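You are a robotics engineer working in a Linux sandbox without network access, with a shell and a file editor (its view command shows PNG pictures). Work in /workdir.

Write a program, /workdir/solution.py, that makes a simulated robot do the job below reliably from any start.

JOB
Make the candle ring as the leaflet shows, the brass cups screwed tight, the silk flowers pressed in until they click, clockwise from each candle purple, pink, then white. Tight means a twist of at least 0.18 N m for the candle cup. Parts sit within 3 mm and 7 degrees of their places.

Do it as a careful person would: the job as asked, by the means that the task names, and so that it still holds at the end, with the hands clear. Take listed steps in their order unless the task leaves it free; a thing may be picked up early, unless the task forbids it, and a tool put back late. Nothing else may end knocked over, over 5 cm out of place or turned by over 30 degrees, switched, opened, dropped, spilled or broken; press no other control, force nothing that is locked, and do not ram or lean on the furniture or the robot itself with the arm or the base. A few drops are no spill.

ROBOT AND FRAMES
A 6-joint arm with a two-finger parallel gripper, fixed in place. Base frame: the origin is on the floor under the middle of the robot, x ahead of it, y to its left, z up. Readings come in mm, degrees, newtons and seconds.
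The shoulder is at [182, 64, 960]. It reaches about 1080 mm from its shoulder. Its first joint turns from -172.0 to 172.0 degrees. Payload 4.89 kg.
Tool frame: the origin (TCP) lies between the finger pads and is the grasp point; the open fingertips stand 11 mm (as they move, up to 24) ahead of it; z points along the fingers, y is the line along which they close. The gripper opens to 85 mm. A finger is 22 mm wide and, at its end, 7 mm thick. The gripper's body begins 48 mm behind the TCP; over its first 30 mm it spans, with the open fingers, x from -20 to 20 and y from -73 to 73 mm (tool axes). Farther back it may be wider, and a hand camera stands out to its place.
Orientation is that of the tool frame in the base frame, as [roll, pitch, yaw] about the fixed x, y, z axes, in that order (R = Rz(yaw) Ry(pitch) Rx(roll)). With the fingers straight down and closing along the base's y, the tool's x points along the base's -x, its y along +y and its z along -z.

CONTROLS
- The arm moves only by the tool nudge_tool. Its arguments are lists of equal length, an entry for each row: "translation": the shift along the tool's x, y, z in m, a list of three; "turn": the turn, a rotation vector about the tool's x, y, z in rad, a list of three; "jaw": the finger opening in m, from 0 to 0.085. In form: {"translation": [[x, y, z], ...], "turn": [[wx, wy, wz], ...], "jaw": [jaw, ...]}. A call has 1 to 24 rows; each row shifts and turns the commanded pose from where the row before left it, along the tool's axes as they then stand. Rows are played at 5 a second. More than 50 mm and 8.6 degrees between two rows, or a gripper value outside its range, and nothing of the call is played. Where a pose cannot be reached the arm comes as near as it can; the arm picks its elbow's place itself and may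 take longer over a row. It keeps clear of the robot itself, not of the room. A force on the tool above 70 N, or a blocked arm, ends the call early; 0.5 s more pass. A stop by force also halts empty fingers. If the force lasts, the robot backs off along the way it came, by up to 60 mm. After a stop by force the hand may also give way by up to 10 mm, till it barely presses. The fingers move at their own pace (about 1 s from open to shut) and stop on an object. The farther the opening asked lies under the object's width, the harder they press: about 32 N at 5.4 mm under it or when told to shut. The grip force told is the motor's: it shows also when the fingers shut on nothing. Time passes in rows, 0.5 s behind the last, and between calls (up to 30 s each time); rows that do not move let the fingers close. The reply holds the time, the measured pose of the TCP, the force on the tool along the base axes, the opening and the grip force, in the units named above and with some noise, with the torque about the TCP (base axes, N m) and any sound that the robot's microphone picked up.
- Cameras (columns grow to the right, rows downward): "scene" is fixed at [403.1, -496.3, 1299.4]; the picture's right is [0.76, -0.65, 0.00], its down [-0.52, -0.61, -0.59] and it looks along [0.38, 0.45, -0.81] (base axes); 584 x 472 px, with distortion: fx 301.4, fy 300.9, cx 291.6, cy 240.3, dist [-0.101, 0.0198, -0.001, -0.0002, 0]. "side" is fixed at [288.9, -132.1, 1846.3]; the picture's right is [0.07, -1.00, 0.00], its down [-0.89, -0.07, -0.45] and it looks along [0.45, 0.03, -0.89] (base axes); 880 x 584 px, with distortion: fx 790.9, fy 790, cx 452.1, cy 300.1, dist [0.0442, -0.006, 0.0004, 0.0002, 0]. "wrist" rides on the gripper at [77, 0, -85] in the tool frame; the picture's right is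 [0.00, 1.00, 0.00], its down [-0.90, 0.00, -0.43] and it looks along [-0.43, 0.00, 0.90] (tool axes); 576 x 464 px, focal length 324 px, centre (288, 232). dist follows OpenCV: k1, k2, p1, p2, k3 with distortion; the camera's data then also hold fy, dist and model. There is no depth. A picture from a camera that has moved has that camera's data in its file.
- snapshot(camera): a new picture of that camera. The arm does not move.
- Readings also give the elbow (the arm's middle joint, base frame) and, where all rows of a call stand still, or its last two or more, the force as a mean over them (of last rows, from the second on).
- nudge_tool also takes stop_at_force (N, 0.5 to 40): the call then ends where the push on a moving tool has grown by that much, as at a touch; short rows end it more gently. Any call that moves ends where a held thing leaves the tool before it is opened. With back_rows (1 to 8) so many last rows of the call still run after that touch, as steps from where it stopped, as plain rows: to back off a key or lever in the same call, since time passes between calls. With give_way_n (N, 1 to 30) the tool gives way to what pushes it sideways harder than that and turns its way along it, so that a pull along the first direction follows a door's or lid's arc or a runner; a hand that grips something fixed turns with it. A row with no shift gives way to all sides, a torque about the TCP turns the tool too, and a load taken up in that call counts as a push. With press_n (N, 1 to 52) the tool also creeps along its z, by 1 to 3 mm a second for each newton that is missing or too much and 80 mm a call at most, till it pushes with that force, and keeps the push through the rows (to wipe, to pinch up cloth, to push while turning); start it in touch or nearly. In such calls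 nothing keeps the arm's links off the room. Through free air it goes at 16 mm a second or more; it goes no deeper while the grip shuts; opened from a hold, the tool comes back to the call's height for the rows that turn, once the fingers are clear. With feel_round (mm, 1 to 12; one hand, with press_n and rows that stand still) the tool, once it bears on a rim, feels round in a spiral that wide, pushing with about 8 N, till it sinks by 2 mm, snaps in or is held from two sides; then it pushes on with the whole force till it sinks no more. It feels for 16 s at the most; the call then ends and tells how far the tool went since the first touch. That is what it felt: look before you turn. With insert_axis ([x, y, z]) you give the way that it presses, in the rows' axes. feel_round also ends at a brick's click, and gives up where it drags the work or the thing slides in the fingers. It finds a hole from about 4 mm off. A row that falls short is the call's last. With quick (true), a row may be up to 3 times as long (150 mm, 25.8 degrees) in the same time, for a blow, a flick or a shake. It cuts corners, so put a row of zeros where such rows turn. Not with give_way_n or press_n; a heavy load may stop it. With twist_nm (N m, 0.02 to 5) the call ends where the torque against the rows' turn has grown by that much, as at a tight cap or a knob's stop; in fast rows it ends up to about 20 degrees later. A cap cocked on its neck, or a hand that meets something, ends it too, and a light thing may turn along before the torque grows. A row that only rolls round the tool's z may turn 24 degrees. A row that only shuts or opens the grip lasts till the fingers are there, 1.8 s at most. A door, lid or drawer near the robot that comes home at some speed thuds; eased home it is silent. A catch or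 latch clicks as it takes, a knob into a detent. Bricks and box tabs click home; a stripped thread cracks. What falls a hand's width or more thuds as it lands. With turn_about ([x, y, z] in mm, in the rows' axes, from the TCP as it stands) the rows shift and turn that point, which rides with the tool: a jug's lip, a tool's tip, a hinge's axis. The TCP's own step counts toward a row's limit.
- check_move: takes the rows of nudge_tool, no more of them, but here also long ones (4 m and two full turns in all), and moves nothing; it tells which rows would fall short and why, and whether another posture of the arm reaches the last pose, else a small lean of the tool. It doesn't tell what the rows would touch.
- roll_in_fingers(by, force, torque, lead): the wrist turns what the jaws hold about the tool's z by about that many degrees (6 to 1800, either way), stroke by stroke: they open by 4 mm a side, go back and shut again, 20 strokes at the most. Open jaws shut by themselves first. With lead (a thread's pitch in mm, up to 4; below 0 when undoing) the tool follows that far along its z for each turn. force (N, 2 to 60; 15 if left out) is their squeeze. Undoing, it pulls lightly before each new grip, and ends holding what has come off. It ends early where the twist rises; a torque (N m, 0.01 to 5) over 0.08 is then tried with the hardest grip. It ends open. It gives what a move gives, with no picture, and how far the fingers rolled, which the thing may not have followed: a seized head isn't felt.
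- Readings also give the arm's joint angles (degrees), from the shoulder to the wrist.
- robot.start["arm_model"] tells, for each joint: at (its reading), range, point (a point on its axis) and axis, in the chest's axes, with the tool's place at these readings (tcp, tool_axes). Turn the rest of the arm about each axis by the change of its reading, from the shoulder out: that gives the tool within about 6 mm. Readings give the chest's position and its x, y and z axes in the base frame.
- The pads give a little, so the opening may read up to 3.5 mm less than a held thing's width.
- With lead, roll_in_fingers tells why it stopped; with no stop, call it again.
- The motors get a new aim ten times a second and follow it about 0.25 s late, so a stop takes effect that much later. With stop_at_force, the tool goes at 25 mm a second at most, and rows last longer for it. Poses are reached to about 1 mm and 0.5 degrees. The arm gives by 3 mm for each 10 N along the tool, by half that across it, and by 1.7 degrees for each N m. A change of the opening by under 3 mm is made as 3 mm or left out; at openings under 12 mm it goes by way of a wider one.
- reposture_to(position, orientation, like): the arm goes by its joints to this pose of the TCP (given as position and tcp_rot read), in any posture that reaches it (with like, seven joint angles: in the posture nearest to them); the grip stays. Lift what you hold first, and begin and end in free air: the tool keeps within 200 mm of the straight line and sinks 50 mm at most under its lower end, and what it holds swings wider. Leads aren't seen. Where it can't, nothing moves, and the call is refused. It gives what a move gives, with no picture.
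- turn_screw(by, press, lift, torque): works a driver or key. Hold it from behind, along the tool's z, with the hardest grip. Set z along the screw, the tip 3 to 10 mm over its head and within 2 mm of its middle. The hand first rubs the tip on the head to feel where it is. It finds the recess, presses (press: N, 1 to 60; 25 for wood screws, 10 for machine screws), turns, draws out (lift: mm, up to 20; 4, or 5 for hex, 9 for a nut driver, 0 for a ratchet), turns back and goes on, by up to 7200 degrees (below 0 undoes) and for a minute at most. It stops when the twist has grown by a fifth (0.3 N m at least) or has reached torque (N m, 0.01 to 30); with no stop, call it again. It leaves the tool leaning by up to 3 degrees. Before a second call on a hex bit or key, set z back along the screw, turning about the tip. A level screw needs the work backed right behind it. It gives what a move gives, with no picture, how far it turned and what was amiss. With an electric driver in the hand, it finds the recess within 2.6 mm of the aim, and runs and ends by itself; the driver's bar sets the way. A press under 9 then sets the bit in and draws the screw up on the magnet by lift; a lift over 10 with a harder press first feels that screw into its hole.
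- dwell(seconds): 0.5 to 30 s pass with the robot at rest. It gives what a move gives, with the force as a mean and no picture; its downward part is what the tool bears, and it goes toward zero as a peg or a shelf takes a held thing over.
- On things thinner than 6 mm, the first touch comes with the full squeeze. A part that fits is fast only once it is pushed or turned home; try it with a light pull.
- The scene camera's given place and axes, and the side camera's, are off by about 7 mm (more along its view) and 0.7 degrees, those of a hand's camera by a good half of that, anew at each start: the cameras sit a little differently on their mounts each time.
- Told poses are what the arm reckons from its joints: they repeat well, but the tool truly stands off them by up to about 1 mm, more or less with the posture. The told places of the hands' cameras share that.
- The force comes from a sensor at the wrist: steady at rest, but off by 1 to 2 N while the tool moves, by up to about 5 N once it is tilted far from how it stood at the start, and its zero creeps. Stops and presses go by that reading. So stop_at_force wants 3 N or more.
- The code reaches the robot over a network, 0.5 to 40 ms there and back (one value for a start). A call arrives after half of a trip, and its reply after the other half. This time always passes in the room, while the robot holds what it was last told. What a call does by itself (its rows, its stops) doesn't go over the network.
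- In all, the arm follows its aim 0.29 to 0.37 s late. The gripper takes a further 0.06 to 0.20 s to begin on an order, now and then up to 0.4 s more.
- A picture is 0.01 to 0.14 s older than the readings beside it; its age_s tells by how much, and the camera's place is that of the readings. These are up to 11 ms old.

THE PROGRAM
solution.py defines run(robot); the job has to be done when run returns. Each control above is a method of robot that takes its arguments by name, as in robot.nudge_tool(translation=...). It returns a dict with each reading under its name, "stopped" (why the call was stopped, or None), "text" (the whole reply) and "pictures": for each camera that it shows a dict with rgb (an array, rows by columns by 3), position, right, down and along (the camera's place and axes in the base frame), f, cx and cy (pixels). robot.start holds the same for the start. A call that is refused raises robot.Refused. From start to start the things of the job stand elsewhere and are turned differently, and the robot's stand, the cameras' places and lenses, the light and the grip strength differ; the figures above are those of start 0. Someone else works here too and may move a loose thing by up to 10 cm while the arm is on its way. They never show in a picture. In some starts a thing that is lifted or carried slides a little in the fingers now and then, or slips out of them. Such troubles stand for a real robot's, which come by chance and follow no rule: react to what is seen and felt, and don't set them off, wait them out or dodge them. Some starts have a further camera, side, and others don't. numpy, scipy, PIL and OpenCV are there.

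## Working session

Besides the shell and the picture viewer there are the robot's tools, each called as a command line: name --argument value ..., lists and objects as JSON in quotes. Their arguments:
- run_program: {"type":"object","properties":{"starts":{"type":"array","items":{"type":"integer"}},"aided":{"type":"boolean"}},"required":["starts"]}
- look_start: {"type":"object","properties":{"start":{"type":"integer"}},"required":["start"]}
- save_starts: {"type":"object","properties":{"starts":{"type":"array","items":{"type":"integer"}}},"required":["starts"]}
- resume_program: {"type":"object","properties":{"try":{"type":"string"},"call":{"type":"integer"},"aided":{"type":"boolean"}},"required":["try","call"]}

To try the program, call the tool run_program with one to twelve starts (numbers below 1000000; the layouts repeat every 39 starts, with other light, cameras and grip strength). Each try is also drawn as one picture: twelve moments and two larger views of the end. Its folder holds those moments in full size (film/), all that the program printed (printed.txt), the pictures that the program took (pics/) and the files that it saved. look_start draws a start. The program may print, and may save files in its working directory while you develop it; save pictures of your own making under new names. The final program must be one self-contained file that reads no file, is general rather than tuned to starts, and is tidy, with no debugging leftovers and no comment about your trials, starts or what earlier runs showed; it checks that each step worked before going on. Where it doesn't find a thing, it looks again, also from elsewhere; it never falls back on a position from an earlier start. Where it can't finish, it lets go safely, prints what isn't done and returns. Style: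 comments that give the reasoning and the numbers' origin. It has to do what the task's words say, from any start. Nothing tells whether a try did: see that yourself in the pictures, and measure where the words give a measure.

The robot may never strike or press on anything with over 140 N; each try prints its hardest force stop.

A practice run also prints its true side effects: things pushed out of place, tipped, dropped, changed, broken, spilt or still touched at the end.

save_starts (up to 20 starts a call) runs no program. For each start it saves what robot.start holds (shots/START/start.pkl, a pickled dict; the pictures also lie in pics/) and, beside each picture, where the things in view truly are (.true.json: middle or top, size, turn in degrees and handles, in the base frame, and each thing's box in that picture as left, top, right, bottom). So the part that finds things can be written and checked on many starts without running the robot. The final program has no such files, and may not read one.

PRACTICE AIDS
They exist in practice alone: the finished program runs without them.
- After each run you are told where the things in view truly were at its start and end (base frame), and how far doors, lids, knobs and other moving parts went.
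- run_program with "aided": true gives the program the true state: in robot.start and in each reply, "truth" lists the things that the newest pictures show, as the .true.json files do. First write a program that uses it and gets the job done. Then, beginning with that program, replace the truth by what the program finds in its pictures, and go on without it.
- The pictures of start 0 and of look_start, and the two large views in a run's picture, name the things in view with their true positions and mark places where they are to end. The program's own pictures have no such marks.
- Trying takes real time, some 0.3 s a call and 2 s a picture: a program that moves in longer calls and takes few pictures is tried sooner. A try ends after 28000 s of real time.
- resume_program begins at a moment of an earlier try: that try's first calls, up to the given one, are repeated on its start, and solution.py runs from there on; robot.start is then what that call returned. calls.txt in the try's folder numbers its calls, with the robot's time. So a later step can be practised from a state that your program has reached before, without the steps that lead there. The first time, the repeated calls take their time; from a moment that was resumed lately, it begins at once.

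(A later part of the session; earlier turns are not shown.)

View /workdir/v/a.png

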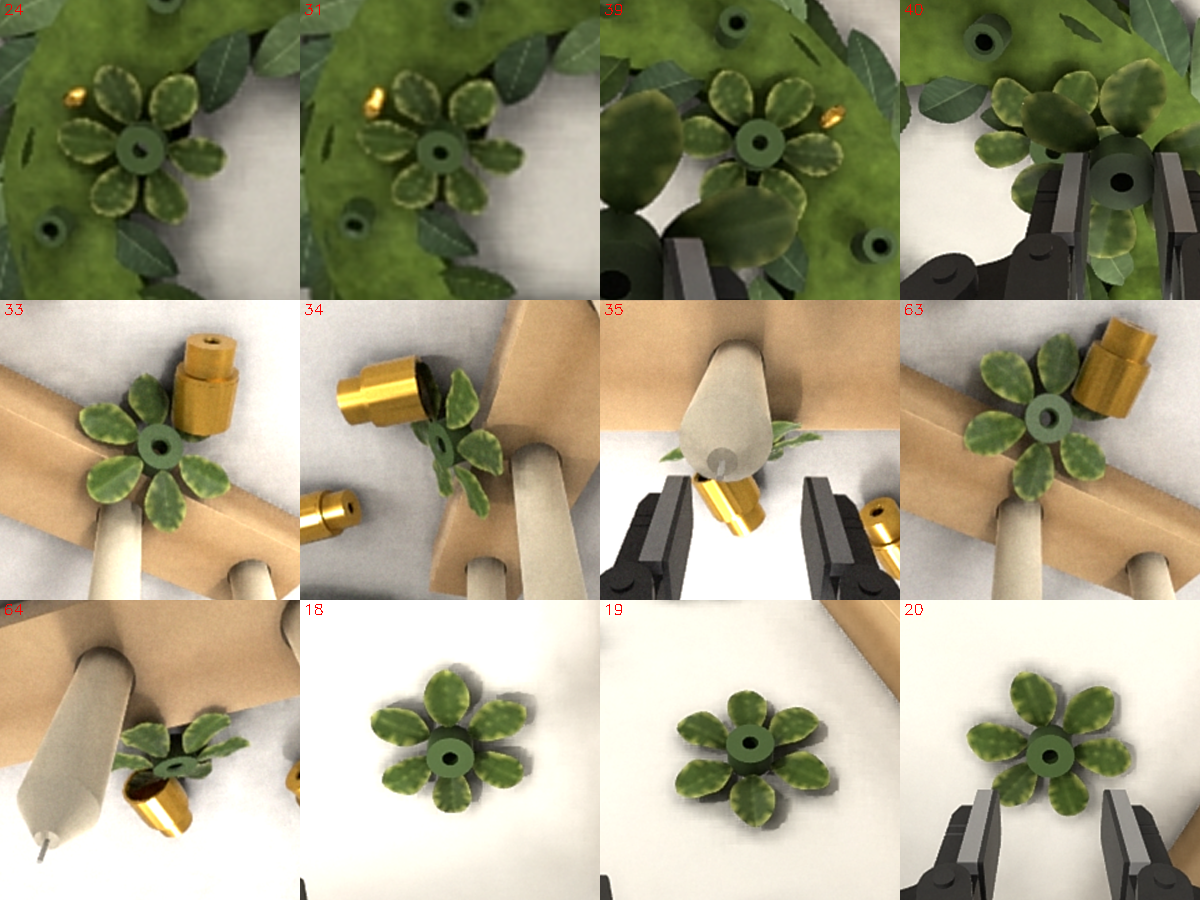

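```bash
cd /workdir && cat src/a_core.py src/b_arm.py
```

```text
"""Builds the candle ring: collars, cups, pink, purple and white flowers, candles.

Everything is found with the wrist camera, which is first calibrated on the ring.
Lengths are in mm, angles in degrees, forces in N, all in the robot's base frame.
The parts' sizes were measured from pictures and with the gripper.
"""
from collections import namedtuple
from functools import cached_property
from itertools import combinations

import cv2
import numpy as np
from scipy.optimize import least_squares
from scipy.spatial.transform import Rotation

UP = np.array([0.0, 0.0, 1.0])
FINGERS_DOWN = np.diag([-1.0, 1.0, -1.0])
OPEN = 85.0

# The ring has twelve places, 30 degrees apart; every fourth one is a stud.
# Heights count from the bench top.
RING_RADIUS = 115.0
RING_HALF_WIDTH = 42.0
MOSS_TOP = 22.0
SOCKET_TOP = 38.0
STUD_TOP = 42.0
BOARD_TOP = 20.0
STAND_TOP = 32.0
PEG_LENGTH = 14.0


class Trouble(Exception):
    """A step did not work; the caller looks again and tries anew."""


# ---------------------------------------------------------------- geometry

def norm(v):
    return np.linalg.norm(v, axis=-1)


def unit(v):
    v = np.asarray(v, float)
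    return v / np.maximum(norm(v), 1e-9)[..., None]


def turn(axis, degrees):
    """Rotation matrix (or matrices) about an axis."""
    return Rotation.from_rotvec(unit(axis) * np.radians(degrees)[..., None]).as_matrix()


def heading(degrees):
    a = np.radians(degrees)
    return np.stack([np.cos(a), np.sin(a), np.zeros_like(a)], -1)


def bearing(v):
    v = np.asarray(v)
    return np.degrees(np.arctan2(v[..., 1], v[..., 0]))


def angle_between(a, b):
    return np.degrees(np.arccos(np.clip(np.sum(unit(a) * unit(b), -1), -1, 1)))


def wrap(degrees, period=360.0):
    return (degrees + period / 2) % period - period / 2


def tool_axes(yaw, lean=0.0):
    """Fingers closing level and leaning towards the heading `yaw`.

    A positive lean puts the camera on the low side, a negative one on the high side.
    """
    yaw, lean = np.broadcast_arrays(np.asarray(yaw, float), np.asarray(lean, float))
    return turn(UP, yaw) @ turn([0, 1, 0], -lean) @ FINGERS_DOWN


def square_to(axis):
    """Two unit vectors square to an axis and to each other."""
    first = unit(np.cross(axis, UP if abs(axis[2]) < 0.9 else [1.0, 0, 0]))
    return first, np.cross(axis, first)


def tip_reach(opening):
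    """How far the fingertips stand ahead of the TCP: 11 mm open, 24.3 shut (57 mm links)."""
    return 11.0 + 0.957 * (np.sqrt(57.15 ** 2 - (opening / 2 - 4.9) ** 2) - 43.04)


# -------------------------------------------------------------- kinematics

class Kinematics:
    """Closed-form model of the six-joint arm, elbow up, for many poses at once."""

    def __init__(self, start):
        model = start["arm_model"]
        point, axis = np.array(model["point"]), np.array(model["axis"])
        self.base = np.array(start["chest position"]) + [point[0, 0], point[0, 1], point[1, 2]]
        self.upper = norm(np.cross(point[3] - point[1], axis[1]))
        self.fore = norm(np.cross(point[4] - point[3], axis[1]))
        self.side = (point[6] - point[0]) @ axis[1]
        self.link = norm(np.cross(point[6] - point[5], axis[6]))
        self.hand = (np.array(model["tcp"]) - point[5]) @ axis[6]
        # Stay off the joints' ends, the stretched elbow and the wrist's singular poses.
        limits = np.array(model["range"])[[0, 1, 3, 4, 5, 6]] + [5.0, -5.0]
        limits[2, 0] = 10.0
        limits[3] = 15.0, 255.0
        limits[4] = 22.0, 158.0
        self.low, self.high = limits.T

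    def joints(self, p, axes):
        """Joint angles for tool poses, and whether the arm can take them."""
        z = axes[..., 2]
        wrist = p - self.hand * z - self.base
        swing = bearing(wrist) - np.degrees(
            np.arcsin(self.side / np.maximum(norm(wrist[..., :2]), self.side)))
        out, across = heading(swing), heading(swing + 90)
        link = unit(np.cross(z, across))
        end = wrist - self.link * link
        r, h = np.sum(end * out, -1), end[..., 2]
        cosine = (r * r + h * h - self.upper ** 2 - self.fore ** 2) / (2 * self.upper * self.fore)
        elbow = np.arccos(np.clip(cosine, -1, 1))
        shoulder = np.arctan2(r, h) - np.arctan2(self.fore * np.sin(elbow),
                                                 self.upper + self.fore * np.cos(elbow))
        pitch = shoulder + elbow + np.pi / 2 - np.arctan2(np.sum(link * out, -1), link[..., 2])
        roll = np.arctan2(np.sum(np.cross(link, -axes[..., 0]) * z, -1),
                          np.sum(link * -axes[..., 0], -1))
        q = np.stack([swing, np.degrees(shoulder), np.degrees(elbow), np.degrees(pitch),
                      angle_between(z, across), np.degrees(roll)], -1)
        return q, np.all((q >= self.low) & (q <= self.high), -1)

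    def chain(self, q):
        """TCP, tool axes and the links' corner points for joint angles."""
        out, across = heading(q[..., 0]), heading(q[..., 0] + 90)

        def in_plane(degrees):
            a = np.radians(degrees)[..., None]
            return np.sin(a) * out + np.cos(a) * UP

        elbow = self.base + self.upper * in_plane(q[..., 1])
        end = elbow + self.fore * in_plane(q[..., 1] + q[..., 2])
        link = in_plane(q[..., 1] + q[..., 2] - q[..., 3] + 90)
        corner = end + self.side * across
        wrist = corner + self.link * link
        bend, roll = np.radians(q[..., 4:5]), np.radians(q[..., 5:6])
        z = np.cos(bend) * across + np.sin(bend) * np.cross(across, link)
        x = -(np.cos(roll) * link + np.sin(roll) * np.cross(z, link))
        axes = np.stack([x, np.cross(z, x), z], -1)
        return wrist + self.hand * z, axes, (elbow, end, corner, wrist)

    def link_balls(self, q):
        """Centres and radii of balls that cover the forearm and the wrist housings."""
        elbow, end, corner, wrist = self.chain(q)[2]
        centres = [elbow + (end - elbow) * t for t in (0.3, 0.5, 0.65, 0.8, 0.9)]
        centres += [end + (corner - end) * t for t in (-0.2, 0.1, 0.4, 0.7, 1.0)]
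        centres += [corner + (wrist - corner) * t for t in (-0.25, 0.35, 0.7, 1.0)]
        return np.stack(centres, -2), np.full(len(centres), 50.0)


def hand_balls(opening):
    """Balls (x, y, z, radius in the tool frame) that cover gripper, camera and flange."""
    half, tip = opening / 2, tip_reach(opening)
    finger = [(8, half + 3.5, tip - 3, 3.6), (3, half + 3.5, tip - 3, 3.6),
              (7, half + 5, tip - 11, 5), (5, half + 7, tip - 21, 7.5),
              (4, half + 9, tip - 33, 10), (5, half + 12, tip - 47, 13),
              (3, half + 14, tip - 60, 17), (0, 42 + half / 4, -62, 21),
              (0, 42, -80, 22), (0, 18, -70, 22)]
    balls = [(sx * x, sy * y, z, r) for x, y, z, r in finger
             for sy in (1, -1) for sx in ((1, -1) if x else (1,))]
    balls += [(0, 0, z, 42) for z in (-112, -140, -170, -200, -235, -265)]
    balls += [(82, y, -98, 22) for y in (-6, 6)] + [(55, 0, -108, 20)]
    balls += [(-52, 0, z, 22) for z in (-92, -118)]
    return np.array(balls, float)


# ---------------------------------------------------------------- obstacles

class Obstacles:
    """What the arm has to keep clear of: the bench and simple shapes standing on it."""

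    def __init__(self, bench):
        self.bench = bench
        self.posts = []     # x, y, radius, top, radius of the circle it is swept round
        self.blocks = []    # centre, yaw, half sizes, top
        self.solids = []    # convex solids, as rows of outward normal and offset

    def gaps(self, centres, radii):
        """Distance of each ball from the nearest shape; the bench itself is left out."""
        gap = np.full(centres.shape[:-1], 500.0)
        x, y, z = np.moveaxis(centres, -1, 0)
        for px, py, radius, top, sweep in self.posts:
            out = np.abs(np.hypot(x - px, y - py) - sweep) - radius
            gap = np.minimum(gap, self._corner(out, z - top))
        for centre, yaw, half, top in self.blocks:
            local = np.abs((centres - centre) @ turn(UP, yaw))[..., :2] - half
            out = self._corner(local[..., 0], local[..., 1])
            gap = np.minimum(gap, self._corner(out, z - top))
        for faces in self.solids:
            gap = np.minimum(gap, np.max(centres @ faces[:, :3].T - faces[:, 3], -1))
        return gap - radii

    @staticmethod
    def _corner(a, b):
        return np.hypot(np.maximum(a, 0), np.maximum(b, 0)) + np.minimum(np.maximum(a, b), 0)

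    def room(self, kinematics, q, opening, load=None):
        """Least clearance of arm, hand and load for joint angles.

        The fingertips are placed to a millimetre and have to work close to things,
        so their clearance counts threefold, and over the bare bench tenfold.
        """
        p, axes, _ = kinematics.chain(q)
        balls = hand_balls(opening)
        weight = np.where(balls[:, 3] <= 10, 3.0, np.where(balls[:, 3] <= 17, 2.0, 1.0))
        if load is not None:
            balls, weight = np.vstack([balls, load]), np.r_[weight, np.ones(len(load))]
        centres = p[..., None, :] + balls[:, :3] @ np.swapaxes(axes, -1, -2)
        links, radii = kinematics.link_balls(q)
        centres, radii = np.concatenate([centres, links], -2), np.r_[balls[:, 3], radii]
        weight = np.r_[weight, np.ones(links.shape[-2])]
        over_bench = (centres[..., 2] - radii - self.bench) * np.where(weight == 3, 10.0, weight)
        column = norm(centres[..., :2] - kinematics.base[:2]) - radii - 110.0
        column[..., len(balls):len(balls) + 3] = 500.0
        return np.minimum(np.minimum(self.gaps(centres, radii) * weight, over_bench), column).min(-1)


# ------------------------------------------------------------------ motion

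class Arm:
    """Moves the tool, turning poses in the base frame into the robot's rows."""

    ROW_SHIFT, ROW_TURN, ROWS = 42.0, 7.5, 24    # just inside the limits of a call

    def __init__(self, robot):
        self.robot = robot
        self.kinematics = Kinematics(robot.start)
        self.jaw = OPEN
        self.load = None    # balls in the tool frame that cover the held part
        self.clicked = False
        self.tare = 0.0
        self.take(robot.start)

    def take(self, reply):
        self.reply = reply
        self.p = np.array(reply["position"], float)
        self.axes = Rotation.from_euler("xyz", reply["tcp_rot"], degrees=True).as_matrix()
        self.q = np.array(reply["joint angles"], float)[[0, 1, 3, 4, 5, 6]]
        self.width = reply["width"]
        self.force = np.array(reply.get("mean force", reply["ft_force"]), float)
        self.listen(reply)
        return reply

    def listen(self, reply):
        heard = "".join(line for line in reply["text"].splitlines() if line.startswith("heard"))
        self.clicked |= "snap" in heard or "click" in heard

    def zero(self):
        """Note the force reading in free air; it creeps, and depends on the tool's tilt."""
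        self.tare = self.force[2]

    @property
    def push(self):
        """How hard the tool presses down."""
        return self.force[2] - self.tare

    def play(self, points, frames, **options):
        """One call through the given poses, reckoned from the measured pose."""
        p, axes, shifts, turns = self.p, self.axes, [], []
        for point, frame in zip(points, frames):
            shifts.append((axes.T @ (point - p) / 1000).tolist())
            turns.append(Rotation.from_matrix(axes.T @ frame).as_rotvec().tolist())
            p, axes = point, frame
        return self.take(self.robot.nudge_tool(translation=shifts, turn=turns,
                                               jaw=[self.jaw / 1000] * len(shifts), **options))

    def stay(self, rows=1, **options):
        return self.play([self.p] * rows, [self.axes] * rows, **options)

    def grip(self, opening):
        self.jaw = float(np.clip(opening, 0, OPEN))
        self.stay(2)
        return self.width

    def shift(self, by, step=ROW_SHIFT, rest=0, **options):
        """A straight move by a vector. Being relative, it is safe to use under load."""
        rows = min(self.ROWS - rest, max(1, int(np.ceil(norm(by) / step))))
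        points = [self.p + np.asarray(by) * min(k, rows) / rows for k in range(1, rows + rest + 1)]
        return self.play(points, [self.axes] * len(points), **options)

    def line(self, p, axes=None, step=ROW_SHIFT, **options):
        """A short straight move to a pose, with a last row at rest to let the arm settle."""
        swing = Rotation.from_matrix(self.axes.T @ (self.axes if axes is None else axes)).as_rotvec()
        rows = max(norm(p - self.p) / step, np.degrees(norm(swing)) / self.ROW_TURN)
        rows = int(np.clip(np.ceil(rows), 1, self.ROWS - 1))
        part = np.minimum(np.arange(1, rows + 2) / rows, 1)[:, None]
        frames = self.axes @ Rotation.from_rotvec(part * swing).as_matrix()
        return self.play(self.p + part * (p - self.p), frames, **options)

    def settle(self, p, axes, within=0.45):
        """Trim the pose in free air; the joints stick by about half a millimetre."""
        for _ in range(4):
            askew = np.degrees(Rotation.from_matrix(self.axes.T @ axes).magnitude())
            if norm(self.p - p) < within and askew < 0.35:
                return
            self.line(p, axes)
        if norm(self.p - p) > 3:
            raise Trouble("the arm did not get to its pose")

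    def touch(self, by, force=3.0, step=2.0):
        """Move slowly by a vector; true if the tool met something on the way."""
        return bool(self.shift(by, step, stop_at_force=force)["stopped"])

    def feel_for_hole(self, radius, force):
        """Let the robot feel round for a hole straight below, and press the part into it."""
        self.stay(2, press_n=force, feel_round=radius, insert_axis=(-UP @ self.axes).tolist())

    def unload(self):
        """Rise till the tool barely presses; the arm gives by some 0.25 mm a newton."""
        for _ in range(3):
            if self.push > 3:
                self.shift(0.2 * self.push * UP, rest=1)

    def _raised(self, q, height):
        """Joint angles for the same tool axes at a height, drawn in if that is out of reach."""
        p, axes, _ = self.kinematics.chain(q)
        inward = unit((self.kinematics.base - p) * [1, 1, 0])
        options = p + max(height - p[2], 0) * UP + np.arange(0, 200, 15)[:, None] * inward
        angles, ok = self.kinematics.joints(options, np.tile(axes, (len(options), 1, 1)))
        return angles[np.argmax(ok)] if ok.any() else q

    @staticmethod
    def _trace(corners):
        """Joint angles at most 1.5 degrees apart along a path with the given corners."""
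        legs = [np.linspace(a, b, 2 + int(np.abs(b - a).max() / 1.5))[1:]
                for a, b in zip(corners, corners[1:])]
        return np.vstack([corners[0]] + legs)

    def route(self, goal, obstacles):
        """The lowest path by the joints that keeps 30 mm of room, or as much as its ends have."""
        ends = obstacles.room(self.kinematics, np.array([self.q, goal]), self.width, self.load)
        ready = self.kinematics.joints(
            self.kinematics.base + 480 * heading((self.q[0] + goal[0]) / 2 + 16) + 80 * UP,
            FINGERS_DOWN)[0]
        ready[5] = (self.q[5] + goal[5]) / 2
        paths = [[self.q, goal]]
        for via in ([], [ready]):
            paths += [[self.q, self._raised(self.q, obstacles.bench + h), *via,
                       self._raised(goal, obstacles.bench + h), goal]
                      for h in (130, 170, 220, 280, 350)]
        best, best_spare = None, -np.inf
        for corners in paths:
            trace = self._trace(corners)
            gone = np.r_[0, np.cumsum(norm(np.diff(self.kinematics.chain(trace)[0], axis=0))
                                      + 2 * norm(np.diff(trace[:, 3:], axis=0)))]
            wanted = np.minimum(30, np.minimum(ends[0] - 4 + gone / 6,
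                                               ends[1] - 4 + (gone[-1] - gone) / 6))
            room = obstacles.room(self.kinematics, trace, self.width, self.load)
            spare = (room - wanted).min()
            if spare >= 0:
                return trace
            if spare > best_spare and room.min() > min(3, ends.min() - 4):
                best, best_spare = trace, spare
        if best is None:
            raise Trouble("no free way for the arm")
        return best

    def travel(self, p, axes, obstacles, opening=OPEN):
        """Go to a pose round the obstacles, starting and ending gently.

        Empty fingers end at the given opening. They close before the move or open
        after it, so that the hand has one shape all the way.
        """
        goal, ok = self.kinematics.joints(np.asarray(p, float), axes)
        if not ok:
            raise Trouble("a pose is out of reach")
        if self.load is None and opening < self.jaw:
            self.grip(opening)
        trace = self.route(goal, obstacles)
        points, frames, _ = self.kinematics.chain(trace)
        swings = Rotation.from_matrix(np.swapaxes(frames[:-1], 1, 2) @ frames[1:]).magnitude()
        effort = np.maximum(norm(np.diff(points, axis=0)) / self.ROW_SHIFT,
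                            np.degrees(swings) / self.ROW_TURN)
        effort = np.r_[0, np.cumsum(effort + 1e-6)]
        rows = int(np.ceil(effort[-1])) + 1
        marks = np.minimum((np.arange(1, rows + 2) - 0.5) / (rows - 0.5 + 1e-6), 1) * effort[-1]
        path = np.stack([np.interp(marks, effort, joint) for joint in trace.T], -1)
        points, frames, _ = self.kinematics.chain(path)
        points[-1], frames[-1] = p, axes
        for part in np.array_split(np.arange(len(path)), int(np.ceil(len(path) / self.ROWS))):
            reply = self.play(points[part], frames[part])
            if reply["stopped"] or norm(self.p - points[part[-1]]) > 15:
                raise Trouble("a move was cut short: %s" % reply["stopped"])
        if self.load is None and opening > self.jaw:
            self.grip(opening)
```

```bash
cd /workdir && cat src/c_plan.py
```

```text
# ------------------------------------------------------------------- parts

# Every part is round about its axis, and made of convex pieces: each a material
# and a list of (height over the foot, radius).
STEM = [("green", [(0, 1.5), (1.5, 3), (14, 3)]), ("green", [(14, 6.2), (17, 6.2)])]
PIECES = {
    "collar": [("green", [(2, 33), (5, 33)]), ("green", [(0, 11), (12, 11)])],
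    "cup": [("brass", [(0, 10), (12, 10)]), ("brass", [(12, 12.5), (14, 14), (36, 14)])],
    "candle": [("wax", [(0, 9.5), (4, 10.5), (108, 10.5), (120, 3)])],
    "pink": STEM + [("green", [(17, 3), (28, 5)]),
                    ("pink", [(28, 8), (35, 20), (44, 25.5), (52, 21), (61, 10)])],
    "purple": STEM + [("green", [(17, 5), (25, 8)]),
                      ("purple", [(25, 11), (29, 21), (33, 24), (38, 17), (42, 8)])],
    "white": STEM + [("green", [(17, 6), (27, 6.8), (37, 6.8)]),
                     ("white", [(35, 8), (37, 23), (47, 24), (59, 18), (69, 4)])],
}
FLOWERS = ("pink", "purple", "white")
# Height of a flower head's widest ring, where the fingers take it.
HEAD = {"pink": 42.0, "purple": 29.0, "white": 43.0}
HEAD_WIDTH = 52.5
WICK = 7.0
# Where a part's foot first meets its place, and where it ends, over the bench.
MOUTH = {"collar": STUD_TOP, "cup": STUD_TOP, "candle": 70.0, **dict.fromkeys(FLOWERS, SOCKET_TOP)}
SEAT = {"collar": MOSS_TOP, "cup": 34.0, "candle": 48.0,
        **dict.fromkeys(FLOWERS, SOCKET_TOP - PEG_LENGTH)}
# How far a part reaches down into its wooden holder.
SUNK = {"candle": STAND_TOP - 8.0, **dict.fromkeys(FLOWERS, PEG_LENGTH)}
# The tilts, other than upright, at which a part can come to rest; a flower lies on its peg
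# and the rim of its head, or on its head.
REST_TILTS = {"collar": (), "cup": (90, 180), "candle": (90,), "pink": (60, 110),
              "purple": (54, 150), "white": (58, 140)}
# The heights and the radius of the patches of colour that give a loose part away.
PATCHES = {"collar": [((5,), 30)], "cup": [((15,), 15)], "candle": [((55, 80, 105), 12), ((10,), 12)],
           "pink": [((45,), 24)], "purple": [((32,), 22)], "white": [((55,), 22), ((25,), 22)]}

# The least share of a part's outline that a picture has to match: under half of the usual.
SURE = {"collar": 0.15, "cup": 0.25, "candle": 0.25, "pink": 0.25, "purple": 0.25, "white": 0.25}


class Part:
    """A part's kind and pose: the middle of its foot, and the axis from there to its top."""

    def __init__(self, kind, foot, axis=UP):
        self.kind, self.foot, self.axis = kind, np.array(foot, float), unit(axis)
        self.outline = np.array([point for _, piece in PIECES[kind] for point in piece], float)
        self.length = self.outline[:, 0].max()

    def at(self, height):
        return self.foot + np.multiply.outer(height, self.axis)

    @property
    def middle(self):
        return self.at(HEAD.get(self.kind, self.length / 2))

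    @property
    def colour(self):
        return PIECES[self.kind][-1][0]

    @property
    def tilt(self):
        return angle_between(self.axis, UP)

    def lowest(self):
        height, radius = self.outline.T
        return np.min(self.at(height)[:, 2] - radius * np.sin(np.radians(self.tilt)))

    def resting(self, spot, axis):
        """This part with the given axis, its middle over `spot`, just touching that level."""
        part = Part(self.kind, [0, 0, 0], axis)
        part.foot = np.asarray(spot) - np.r_[part.middle[:2], part.lowest()]
        return part

    def posts(self):
        """Upright cylinders that cover the part."""
        lean = np.sin(np.radians(self.tilt))
        height, radius = self.outline.T
        if lean < 0.2:
            widest = HEAD_WIDTH / 2 if self.kind in FLOWERS else radius.max()
            rim = self.at(height[radius > 0.85 * radius.max()])[:, 2].max() + 2
            core = min(widest, 11 if self.kind in ("collar", "candle") else 18)
            top = self.at(height)[:, 2].max() + WICK * (self.kind == "candle")
            return [(*self.middle[:2], widest, rim, 0), (*self.middle[:2], core, top, 0)]
        return [(*ball[:2], ball[3], ball[2] + ball[3], 0) for ball in self.balls()]

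    def balls(self):
        """Balls along the axis that cover the part."""
        height, radius = self.outline.T
        steps = np.linspace(4, self.length - 8, max(2, int(self.length / 14)))
        sizes = [np.interp(np.linspace(s - 5, s + 5, 5), height, radius).max() for s in steps]
        return np.c_[self.at(steps), np.maximum(sizes, 5)]

    def moved(self, shift, swing=(0.0, 0.0)):
        """This part shifted, and turned about its middle by two angles square to its axis."""
        axis = unit(self.axis + np.radians(swing) @ np.array(square_to(self.axis)))
        height = (self.middle - self.foot) @ self.axis
        return Part(self.kind, self.middle + shift - height * axis, axis)

    def seen_from(self, p, axes):
        """This part in the frame of a tool pose."""
        return Part(self.kind, (self.foot - p) @ axes, self.axis @ axes)

    def carried_to(self, p, axes):
        """Where this part, given in the tool frame, is at a tool pose."""
        return Part(self.kind, p + axes @ self.foot, axes @ self.axis)


def tilted(tilt, yaw):
    return np.sin(np.radians(tilt)) * heading(yaw) + np.cos(np.radians(tilt)) * UP


class Grasp:
    """A way to hold a part: the fingers close square to its axis, at a height over its foot.

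    `slant` is the angle from the fingers' direction to the part's foot, positive towards
    the camera. The fingertips reach `depth` past the axis, which lies `aside` of their
    middle. An `endwise` grasp closes along the axis. `part` is the part in the tool frame.
    """

    def __init__(self, kind, height, width, slant, depth, gap, aside=0.0, endwise=False):
        self.width, self.opening = width, width + gap
        axis = heading(slant) if endwise else -tilted(slant, 0.0)
        self.part = Part(kind, [aside, 0, tip_reach(width) - depth] - height * axis, axis)


def both_ways(slants):
    return [sign * slant for slant in slants for sign in ((1, -1) if slant % 180 else (1,))]


def final_grasps(kind):
    """Grasps that bring a part to its place, the best first."""
    if kind in FLOWERS:
        # At a slant, so that the camera sees the peg under the head.
        return [Grasp(kind, HEAD[kind], HEAD_WIDTH, slant, 11, 15) for slant in (30, 36, 42, 48, 54, 24)]
    if kind == "candle":
        return [Grasp(kind, 98, 21, slant, 8, 18) for slant in both_ways((0, 15, 30, 42, 54))]
    if kind == "cup":
        # Straight, since the wrist has to screw it on.
        return [Grasp(kind, 26, 28, 0, 10, 14)]
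    # The hub stands 4 mm over the leaves; leaning fingers take it with their lowest corners.
    return [Grasp(kind, 8.6 + 0.04 * abs(slant), 22, slant, 0, 12, aside=8.5 * np.sign(slant))
            for slant in both_ways((0, 7, 14, 21, 28))]


def side_grasps(kind):
    """Grasps for moving or turning a part on the bench."""
    if kind == "cup":
        return ([Grasp(kind, 24, 28, slant, 5, 12) for slant in both_ways(range(0, 181, 6))]
                + [Grasp(kind, 18, 36, slant, 5, 14, endwise=True) for slant in (90, -90)])
    if kind == "collar":
        return final_grasps(kind)
    if kind == "candle":
        return [Grasp(kind, 70, 21, slant, 5, 14) for slant in both_ways(range(30, 131, 10))]
    grasps = [Grasp(kind, HEAD[kind], HEAD_WIDTH, slant, 8, 15) for slant in both_ways(range(0, 181, 10))]
    if kind == "white":
        # Its long calyx is easier to get at than a head that rests on the bench.
        grasps += [Grasp(kind, 17, 12.5, slant, 5, 18) for slant in both_ways(range(90, 151, 6))]
    return grasps


def rest_axes(kind):
    """The ways in which a part can be set down on the bench so that it stays."""
    standing = [] if kind in FLOWERS else [UP]
    return standing + [tilted(tilt, yaw) for tilt in REST_TILTS[kind][:1] for yaw in range(0, 360, 30)]


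# ---------------------------------------------------------------- planning

Stance = namedtuple("Stance", "room p axes")    # a tool pose and its clearance


class Planner:
    """Chooses grasps, places and viewpoints by reach and clearance."""

    SPINS = np.arange(0, 360, 7.5)
    BACK = 45.0      # the hand comes in from this far back along its fingers
    LIFT = 35.0      # and takes a part straight up by this much
    ENOUGH = 14.0    # more clearance than this earns little
    LEAST = 1.0

    def __init__(self, arm):
        self.arm, self.kinematics = arm, arm.kinematics

    def rate(self, p, axes, opening, obstacles):
        """Least clearance at poses, on the way in to them and on the way up; -inf out of reach."""
        rating = np.full(len(p), -np.inf)
        z = axes[..., 2]
        stops = np.stack([p, p - z * self.BACK / 2, p - z * self.BACK, p + self.LIFT * UP], 1)
        q, ok = self.kinematics.joints(stops, np.repeat(axes[:, None], 4, 1))
        ok = ok.all(1) & (np.ptp(q[..., 5], axis=1) < 90) & (z[:, 2] < -0.4)
        if ok.any():
            rating[ok] = obstacles.room(self.kinematics, q[ok], opening).min(1)
        return rating

    def stance(self, held, part, opening, obstacles, like=None):
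        """The best tool pose that has a held part (tool frame) at a part's pose.

        Only the turn about the part's axis is free; with `like` it is the one nearest
        to those tool axes.
        """
        own, target = (np.column_stack([*square_to(x.axis), x.axis]) for x in (held, part))
        axes = turn(part.axis, self.SPINS) @ target @ own.T
        if like is not None:
            alike = np.einsum("nij,ij->n", axes, like).argmax()
            axes = turn(part.axis, np.arange(-4, 4.1, 0.25)) @ axes[alike]
            axes = axes[[np.einsum("nij,ij->n", axes, like).argmax()]]
        p = part.foot - axes @ held.foot
        room = self.rate(p, axes, opening, obstacles)
        # Among roomy poses prefer level fingers, an upright hand and little wrist travel.
        roll = self.kinematics.joints(p, axes)[0][:, 5]
        merit = (np.minimum(room, self.ENOUGH) + 0.1 * np.minimum(room, 40)
                 - 8 * np.abs(axes[:, 2, 1]) - 2 * axes[:, 2, 2]
                 - 0.004 * np.abs(roll - self.arm.q[5]))
        k = np.argmax(merit)
        return Stance(room[k], p[k], axes[k])

    def direct(self, part, target, obstacles):
        """(clearance, grasp) of the best grasp that takes a part and brings it to its place."""
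        best = (-np.inf, None)
        for grasp in final_grasps(part.kind):
            room = self.stance(grasp.part, part, grasp.opening, obstacles).room
            if room > best[0]:
                room = min(room, self.stance(grasp.part, target, grasp.opening, obstacles).room)
            # A grasp farther down the list has to be clearly roomier.
            if room > best[0] + 2 or room >= self.LEAST > best[0]:
                best = (room, grasp)
            if best[0] >= self.ENOUGH / 2:
                break
        return best

    def regrasp(self, part, target, stations, obstacles):
        """(grasp, resting pose) from which a part can go to its place, or else gets nearer to that."""
        grasps = side_grasps(part.kind)
        rests = [part.resting(spot, axis) for spot in stations for axis in rest_axes(part.kind)]

        def room(grasp, pose):
            return self.stance(grasp.part, pose, grasp.opening, obstacles).room

        def usable(pairs):
            return sorted((pair for pair in pairs if pair[0] >= self.LEAST), key=lambda pair: -pair[0])

        def best_move(takes, goals):
            best, best_merit = None, -np.inf
            for onward, rest in goals:
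                for take, grasp in takes:
                    if min(onward, self.ENOUGH) + 2 * min(take, self.ENOUGH) <= best_merit + 1:
                        break
                    put = self.stance(grasp.part, rest, grasp.opening, obstacles)
                    merit = (min(onward, self.ENOUGH) + 2 * min(take, put.room, self.ENOUGH)
                             - 20 * abs(put.axes[2, 1]))
                    if put.room >= self.LEAST and merit > best_merit:
                        best, best_merit = (grasp, rest), merit
            return best

        takes = usable((room(grasp, part), grasp) for grasp in grasps)
        goals = usable((self.direct(rest, target, obstacles)[0], rest) for rest in rests)
        move = best_move(takes, goals)
        if move is None and goals:
            # Two moves: first to a pose from which one more leads to one of the best goals.
            seconds = usable((max(room(grasp, rest) for _, rest in goals[:6]), grasp) for grasp in grasps)
            move = best_move(takes, usable(
                (max([min(put, room(grasp, rest)) for put, grasp in seconds], default=0), rest)
                for rest in rests))
        if move is None:
            raise Trouble("no room to take the %s" % part.kind)
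        return move

    def viewpoint(self, target, eye, line, distance, obstacles, slope, yaws=None, unlike=()):
        """A tool pose whose camera, at `eye`, has a target along `line` (both in the tool frame).

        It looks down at about `slope` from the vertical, past the obstacles, and from
        another side than the directions in `unlike`.
        """
        yaws = np.arange(0, 360, 15) if yaws is None else yaws
        yaw, lean, far = (grid.ravel() for grid in np.meshgrid(
            yaws, np.arange(-55, 46, 5), distance * np.array([1, 1.25, 1.6])))
        axes = tool_axes(yaw, lean)
        sight = axes @ line
        p = target - axes @ eye - far[:, None] * sight
        q, ok = self.kinematics.joints(p, axes)
        ok &= np.abs(angle_between(sight, -UP) - slope) < 26
        if not ok.any():
            raise Trouble("no viewpoint within reach")
        p, axes, sight, q, far = p[ok], axes[ok], sight[ok], q[ok], far[ok]
        load = self.arm.load
        room = obstacles.room(self.kinematics, q, OPEN if load is None else self.arm.width, load)
        beam = target - np.arange(25, 150, 12)[:, None] * sight[:, None]
        merit = (5 * np.minimum(room, 25) + 1.5 * np.minimum(obstacles.gaps(beam, 0).min(1), 25)
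                 - np.abs(angle_between(sight, -UP) - slope) - 50 * far / distance
                 - 0.06 * np.abs(q - self.arm.q).max(1))
        for other in unlike:
            merit += 1.5 * np.minimum(angle_between(sight, other), 50)
        k = np.argmax(merit)
        if room[k] < 10:
            raise Trouble("no free viewpoint")
        return p[k], axes[k]
```

```bash
cd /workdir && cat src/d_see.py
```

```text
# ---------------------------------------------------------------- pictures

def ramp(value, zero, one):
    return np.clip((value - zero) / (one - zero), 0, 1)


def blur(image, sigma):
    return cv2.GaussianBlur(image, (0, 0), sigma)


def disc(radius):
    return cv2.getStructuringElement(cv2.MORPH_ELLIPSE, (2 * radius + 1, 2 * radius + 1))


def fill_hull(canvas, points, value):
    """Fill the convex hull of picture points, to an eighth of a pixel."""
    fixed = np.clip(points * 8, -3e4, 3e4).round().astype(np.int32)
    cv2.fillConvexPoly(canvas, cv2.convexHull(fixed), value, cv2.LINE_8, 3)


class Camera:
    """The wrist camera's lens, its mount in the tool frame, and its white balance."""

    def __init__(self, picture, p, axes):
        self.focal = np.array([picture["f"], picture.get("fy") or picture["f"]])
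        self.centre = np.array([picture["cx"], picture["cy"]], float)
        self.place = axes.T @ (np.array(picture["position"]) - p)
        told = np.column_stack([picture["right"], picture["down"], picture["along"]])
        self.frame = Rotation.from_matrix(axes.T @ told).as_matrix()
        self.grey = np.ones(3)

    @property
    def sight(self):
        """The line, in the tool frame, through the middle of what the fingers leave free."""
        return self.frame @ unit([0, -0.13, 1])


class View:
    """A wrist picture with the tool's pose, and how likely each pixel shows each material."""

    def __init__(self, camera, rgb, p, axes, opening):
        self.camera, self.rgb, self.p, self.axes, self.opening = camera, rgb, p, axes, opening
        self.shape = rgb.shape[:2]

    @property
    def eye(self):
        return self.p + self.axes @ self.camera.place

    def project(self, points):
        local = (points - self.eye) @ (self.axes @ self.camera.frame)
        return self.camera.centre + self.camera.focal * local[..., :2] / np.maximum(local[..., 2:], 5)

    def ray(self, pixels):
        flat = (np.asarray(pixels, float) - self.camera.centre) / self.camera.focal
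        local = np.concatenate([flat, np.ones_like(flat[..., :1])], -1)
        return unit(local @ (self.axes @ self.camera.frame).T)

    def on_level(self, pixels, z):
        ray = self.ray(pixels)
        return self.eye + ray * (z - self.eye[2]) / np.minimum(ray[..., 2:], -0.05)

    def sample(self, image, points):
        """An image's values at a grid of points in space; zero outside the picture."""
        pixels = self.project(points).astype(np.float32)
        return cv2.remap(image, pixels[..., 0], pixels[..., 1], cv2.INTER_LINEAR)

    def shows(self, spot, radius):
        return self.sample(self.clear, level_grid(spot, radius, radius)).min() > 0.9

    def shows_part(self, part):
        """Whether a part's main colour lies all along where its axis should be."""
        material, piece = PIECES[part.kind][-1]
        points = part.at(np.linspace(piece[0][0] + 8, part.length - 5, 12))[None]
        return self.sample(self.maps[material], points).mean() > 0.6

    @cached_property
    def clear(self):
        """One where the gripper does not hide the scene."""
        half, tip = self.opening / 2, tip_reach(self.opening)
        finger = [(11.8, half - 0.5, half + 8, tip + 1), (12, half - 0.5, half + 14, tip - 20),
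                  (14, half - 0.5, half + 20, tip - 38)]
        links = [(15, half - 0.5, half + 20, tip - 32), (20, half - 1, half + 27, tip - 50),
                 (20, half - 6, 66, -58)]
        clear = np.ones(self.shape, np.float32)
        for side in (1, -1):
            for body in (finger, links):
                corners = [(sx * x, side * y, z) for x, *ys, z in body for y in ys for sx in (1, -1)]
                fill_hull(clear, self.project(self.p + np.array(corners) @ self.axes.T), 0.0)
        return clear

    @cached_property
    def maps(self):
        """Likelihoods from two log colour ratios, which exposure and shade hardly change.

        With the bench as grey, (red, yellow) measure about: leaves (-0.22, 0.3 to 0.7),
        brass (0.25, 1.0), wood (0.19, 0.39), wax (0.04, 0.12), pink (0.35, 0.17), purple
        (0.55, -0.12), white petals (0, 0.05 to 0.14); texture tells these from wax.
        """
        r, g, b = np.moveaxis(np.log(blur(self.rgb / self.camera.grey, 0.8) + 6), -1, 0)
        red, yellow = r - g, (r + g) / 2 - b
        hue = np.degrees(np.arctan2(yellow, red))
        strength = np.hypot(red, yellow)
        # Petals show both ridges and creases, which a shadow or an edge does not.
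        light = (r + g) / 2
        ridges, creases = (blur(cv2.morphologyEx(light, kind, disc(4)), 2.5)
                           for kind in (cv2.MORPH_TOPHAT, cv2.MORPH_BLACKHAT))
        rough = np.minimum(ridges, creases)
        olive = ramp(blur(yellow - red, 1.2), 0.022, 0.045) * ramp(red, 0.11, 0.07) * ramp(red, -0.13, -0.05)
        maps = {
            "green": ramp(red, -0.05, -0.13),
            "brass": ramp(yellow, 0.48, 0.64) * ramp(red, 0.0, 0.08) * ramp(hue + 25 * yellow, 66, 74),
            "wood": ramp(strength, 0.24, 0.34) * ramp(strength, 0.66, 0.54)
                    * ramp(np.abs(hue - 64), 14, 8),
            "wax": ramp(yellow, 0.05, 0.09) * ramp(yellow, 0.3, 0.2)
                   * ramp(np.abs(hue - 72), 30, 18),
            "pink": ramp(red, 0.11, 0.19) * ramp(np.abs(hue - 26), 26, 18),
            "purple": ramp(red, 0.12, 0.24) * ramp(hue, 8, 0),
            "white": cv2.morphologyEx(ramp(rough, 0.008, 0.018) * olive, cv2.MORPH_OPEN, disc(2)),
        }
        return {name: (image * self.clear).astype(np.float32) for name, image in maps.items()}


def level_grid(centre, half, step):
    """A level square grid of points about a centre; rows run along x, columns along y."""
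    half = np.broadcast_to(half, 2)
    x, y = (np.arange(-h, h + step / 2, step) for h in half)
    return centre + np.stack(np.broadcast_arrays(x[:, None], y[None, :], 0.0), -1)


def hollowness(view, grid, radius):
    """How much darker than its surround a round spot is, at each point of a level grid."""
    cells = radius / norm(grid[0, 1] - grid[0, 0])
    light = view.sample(view.rgb[..., 1].astype(np.float32), grid)
    around = blur(light, cells)
    in_sight = blur(view.sample(view.clear, grid), cells) > 0.97
    return (around - blur(light, cells / 2)) / (around + 3) * in_sight


def dark_dot(view, guess, within, radius=3.3):
    """The middle of a dark round hole in a level face near a guess, or None."""
    grid = level_grid(guess, within + 3 * radius, 0.25)
    depth = hollowness(view, grid, radius)
    peak = np.unravel_index(np.argmax(np.where(norm(grid - guess) < within, depth, -np.inf)),
                            depth.shape)
    round_it = depth[peak[0] - 2:peak[0] + 3, peak[1] - 2:peak[1] + 3]
    if depth[peak] < 0.1 or round_it.max() > depth[peak] or round_it.min() <= 0:
        return None
    return grid[peak]


def triangulate(eyes, rays):
    """The point nearest to some lines of sight."""
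    across = np.eye(3) - rays[:, :, None] * rays[:, None, :]
    return np.linalg.solve(across.sum(0), np.einsum("nij,nj->i", across, eyes))


# -------------------------------------------------------------------- ring

def spot_ring(view):
    """The ring's middle on the bench, roughly, from its outline's size; None if not seen whole."""
    green = cv2.morphologyEx((view.maps["green"] > 0.5).astype(np.uint8), cv2.MORPH_OPEN, disc(4))
    outlines, family = cv2.findContours(green, cv2.RETR_CCOMP, cv2.CHAIN_APPROX_NONE)
    holes = [k for k in range(len(outlines)) if family[0, k, 3] >= 0]
    if not holes:
        return None
    hole = max(holes, key=lambda k: cv2.contourArea(outlines[k]))
    # Lay both edges on a level 1 m under the camera; the known size then gives the true one.
    inner, outer = (view.on_level(outlines[k][:, 0], view.eye[2] - 1000)
                    for k in (hole, family[0, hole, 3]))
    middle = inner.mean(0)
    inner, outer = (np.median(norm(edge - middle)) for edge in (inner, outer))
    if not 0.28 < inner / outer < 0.5 or outer < 170:
        return None
    return view.eye + (middle - view.eye) * (RING_RADIUS + RING_HALF_WIDTH) / outer - 12 * UP


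class Ring:
    """The ring's pose, and what has been fitted to its twelve places, counted clockwise."""

    DOT = SOCKET_TOP - 0.5    # the height at which a socket's hole looks darkest

    def __init__(self, centre):
        self.centre, self.yaw = np.array(centre, float), 0.0
        self.fitted = {place: [] for place in range(12)}

    def place(self, number, height=0.0):
        return self.centre + RING_RADIUS * heading(self.yaw - 30.0 * number) + height * UP

    def open_sockets(self):
        return [k for k in range(12) if k % 4 and not self.fitted[k]]

    def seated(self, kind, number):
        return Part(kind, self.place(number, SEAT[kind]))

    def parts(self):
        return [self.seated(kind, k) for k, kinds in self.fitted.items() for kind in kinds]

    def shows(self, kind, spot):
        """Whether the ring itself, or a part fitted to it, has a kind's colour at a spot."""
        if kind == "collar":
            return abs(norm((spot - self.centre)[:2]) - RING_RADIUS) < RING_HALF_WIDTH
        own = [k for k, kinds in self.fitted.items() if kind in kinds]
        reach = 45.0 if kind == "candle" else 24.0
        return any(norm((spot - self.place(k))[:2]) < reach for k in own)

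    def landmarks(self):
        """The cup or flower at each place that has one."""
        return {k: self.seated(kind, k) for k, kinds in self.fitted.items() for kind in kinds
                if kind == "cup" or kind in FLOWERS}

    def find(self, view):
        """Coarse pose from one picture: the band gives the middle, what stands on it the turn."""
        landmarks = self.landmarks()
        colours = {"green", "brass"} | {part.colour for part in landmarks.values()}
        grid = level_grid(self.centre + 12 * UP, 330, 2.0)
        seen = view.sample(view.clear, grid)
        covered = view.sample(np.max([view.maps[name] for name in colours], 0), grid) - 0.5 * seen
        out = norm(level_grid(np.zeros(3), 180, 2.0)) - RING_RADIUS
        band = np.where(np.abs(out) < RING_HALF_WIDTH, 1.0, -1.0 * (out < RING_HALF_WIDTH + 14))
        match = cv2.filter2D(covered, -1, band.astype(np.float32), borderType=cv2.BORDER_CONSTANT)
        peak = np.unravel_index(match.argmax(), match.shape)
        if match[peak] < 0.12 * np.abs(band).sum():
            raise Trouble("the ring is not in sight")
        self.centre[:2] = grid[peak][:2]

        # Then try all turns, and shifts of up to 16 mm, for the right look of all twelve places.
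        def evidence(place):
            if place in landmarks:
                part = landmarks[place]
                grid = level_grid(np.r_[self.centre[:2], part.middle[2]], 140, 1.0)
                shown = blur(view.sample(view.maps[part.colour], grid), 9.0)
                return shown * (2 if part.kind == "cup" else 1)
            if place % 4:
                dots = hollowness(view, level_grid(self.centre + self.DOT * UP, 140, 1.0), 3.3)
                return blur(cv2.dilate(np.clip(dots, 0, 0.25), disc(1)), 1.0) * 4
            grid = level_grid(self.centre + (STUD_TOP - 5) * UP, 140, 1.0)
            return 2 * blur(view.sample(view.maps["brass"], grid), 3.0)

        yaws = self.yaw + np.arange(-60, 60, 0.5)
        votes = np.zeros((len(yaws), 33, 33))
        for place in range(12):
            image = evidence(place)
            corners = (RING_RADIUS * heading(yaws - 30 * place)[:, :2] + 124).round().astype(int)
            votes += [image[i:i + 33, j:j + 33] for i, j in corners]
        best = np.unravel_index(votes.argmax(), votes.shape)
        if votes[best] < 1.5:
            raise Trouble("the ring's studs are not in sight")
        self.yaw = yaws[best[0]]
        self.centre[:2] += np.array(best[1:]) - 16.0

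    def follow(self, view, *screens):
        """Find the ring anew, in case it has been moved."""
        before = self.centre.copy(), self.yaw
        try:
            self.find(view)
            if not self.track(view, *screens):
                raise Trouble("the ring's places are not in sight")
        except Trouble:
            self.centre, self.yaw = before
            raise

    def dots(self, view, within):
        found = {k: dark_dot(view, self.place(k, self.DOT), within) for k in self.open_sockets()}
        return {k: dot for k, dot in found.items() if dot is not None}

    def in_view(self, view, number, height, screens):
        """Whether a picture shows a place, past the fingers, its neighbours and other screens."""
        point = self.place(number, height)
        others = [part for part in self.parts() if part.kind != "collar"
                  and norm((part.foot - point)[:2]) > 1]
        beam = np.linspace(point, view.eye, 40)[:, None]
        return view.shows(point, 8) and not any(
            np.any(norm(beam - balls[:, :3]) < balls[:, 3])
            for balls in (part.balls() for part in others + list(screens)))

    def shift_onto(self, marks, eye):
        """Move the pose onto measured places, each (spot, its error); those that then agree.

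        A picture tells nothing along its lines of sight, so there the old pose counts:
        between two looks the ring creeps by a millimetre or two.
        """
        before = np.r_[self.centre[:2], self.yaw]

        def misses(pose):
            self.centre[:2], self.yaw = pose[:2], pose[2]
            off = [np.cross(np.r_[(self.place(k) - spot)[:2], 0], unit(spot - eye)) / error
                   for k, (spot, error) in marks.items()]
            return np.r_[np.ravel(off), (pose - before) / [2.0, 2.0, 1.0]]

        off = misses(least_squares(misses, before, loss="soft_l1").x)
        return [k for k, miss in zip(marks, off[:-3].reshape(-1, 3)) if norm(miss) < 3]

    def track(self, view, *screens):
        """Trim the pose by the holes, cups and flowers in a picture; false if they are not there."""
        expected = [k for k in self.open_sockets() if self.in_view(view, k, self.DOT, screens)]
        marks = {k: (dot, 0.4) for k, dot in self.dots(view, 5.0).items() if k in expected}
        for k, part in self.landmarks().items() if len(marks) < 4 else ():
            if self.in_view(view, k, part.middle[2] - self.centre[2], screens):
                expected.append(k)
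                model = Silhouette(part.kind, [view], self.centre[2] + SOCKET_TOP)
                found = model.climb(lambda x: part.moved([*x, 0]), (0, 0), (2, 2), 3)[1]
                if model.match(found)[0] > 0.3 and norm(found.foot - part.foot) < 8:
                    marks[k] = (found.middle, 0.6 if part.kind == "cup" else 1.5)
        before = self.centre.copy(), self.yaw
        if len(self.shift_onto(marks, view.eye)) >= 0.45 * len(expected):
            return True
        self.centre, self.yaw = before
        return False


def calibrate(camera, ring, views):
    """Fit the camera's mount and the ring's pose to the socket holes seen from all sides."""
    sightings = []
    for view in views:
        ring.find(view)
        sightings += [(view, k, view.project(dot)) for k, dot in ring.dots(view, 5.5).items()]
    if len(sightings) < 5 * len(views):
        raise Trouble("too few of the ring's sockets were seen")
    place, frame = camera.place, camera.frame

    def misses(x):
        camera.place = place + x[:3]
        camera.frame = frame @ Rotation.from_rotvec(x[3:6], degrees=True).as_matrix()
        ring.centre[:2], ring.yaw = x[6:8], x[8]
        off = [view.project(ring.place(k, ring.DOT)) - pixel for view, k, pixel in sightings]
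        # Holes are read to 0.3 px; the mount is told to some 4 mm and 0.4 degrees.
        return np.r_[np.ravel(off) / 0.3, x[:3] / 4, x[3:6] / 0.4]

    fit = least_squares(misses, np.r_[np.zeros(6), ring.centre[:2], ring.yaw], loss="soft_l1")
    if np.median(np.abs(misses(fit.x))) > 3:
        raise Trouble("the camera's pictures of the ring do not agree")
```

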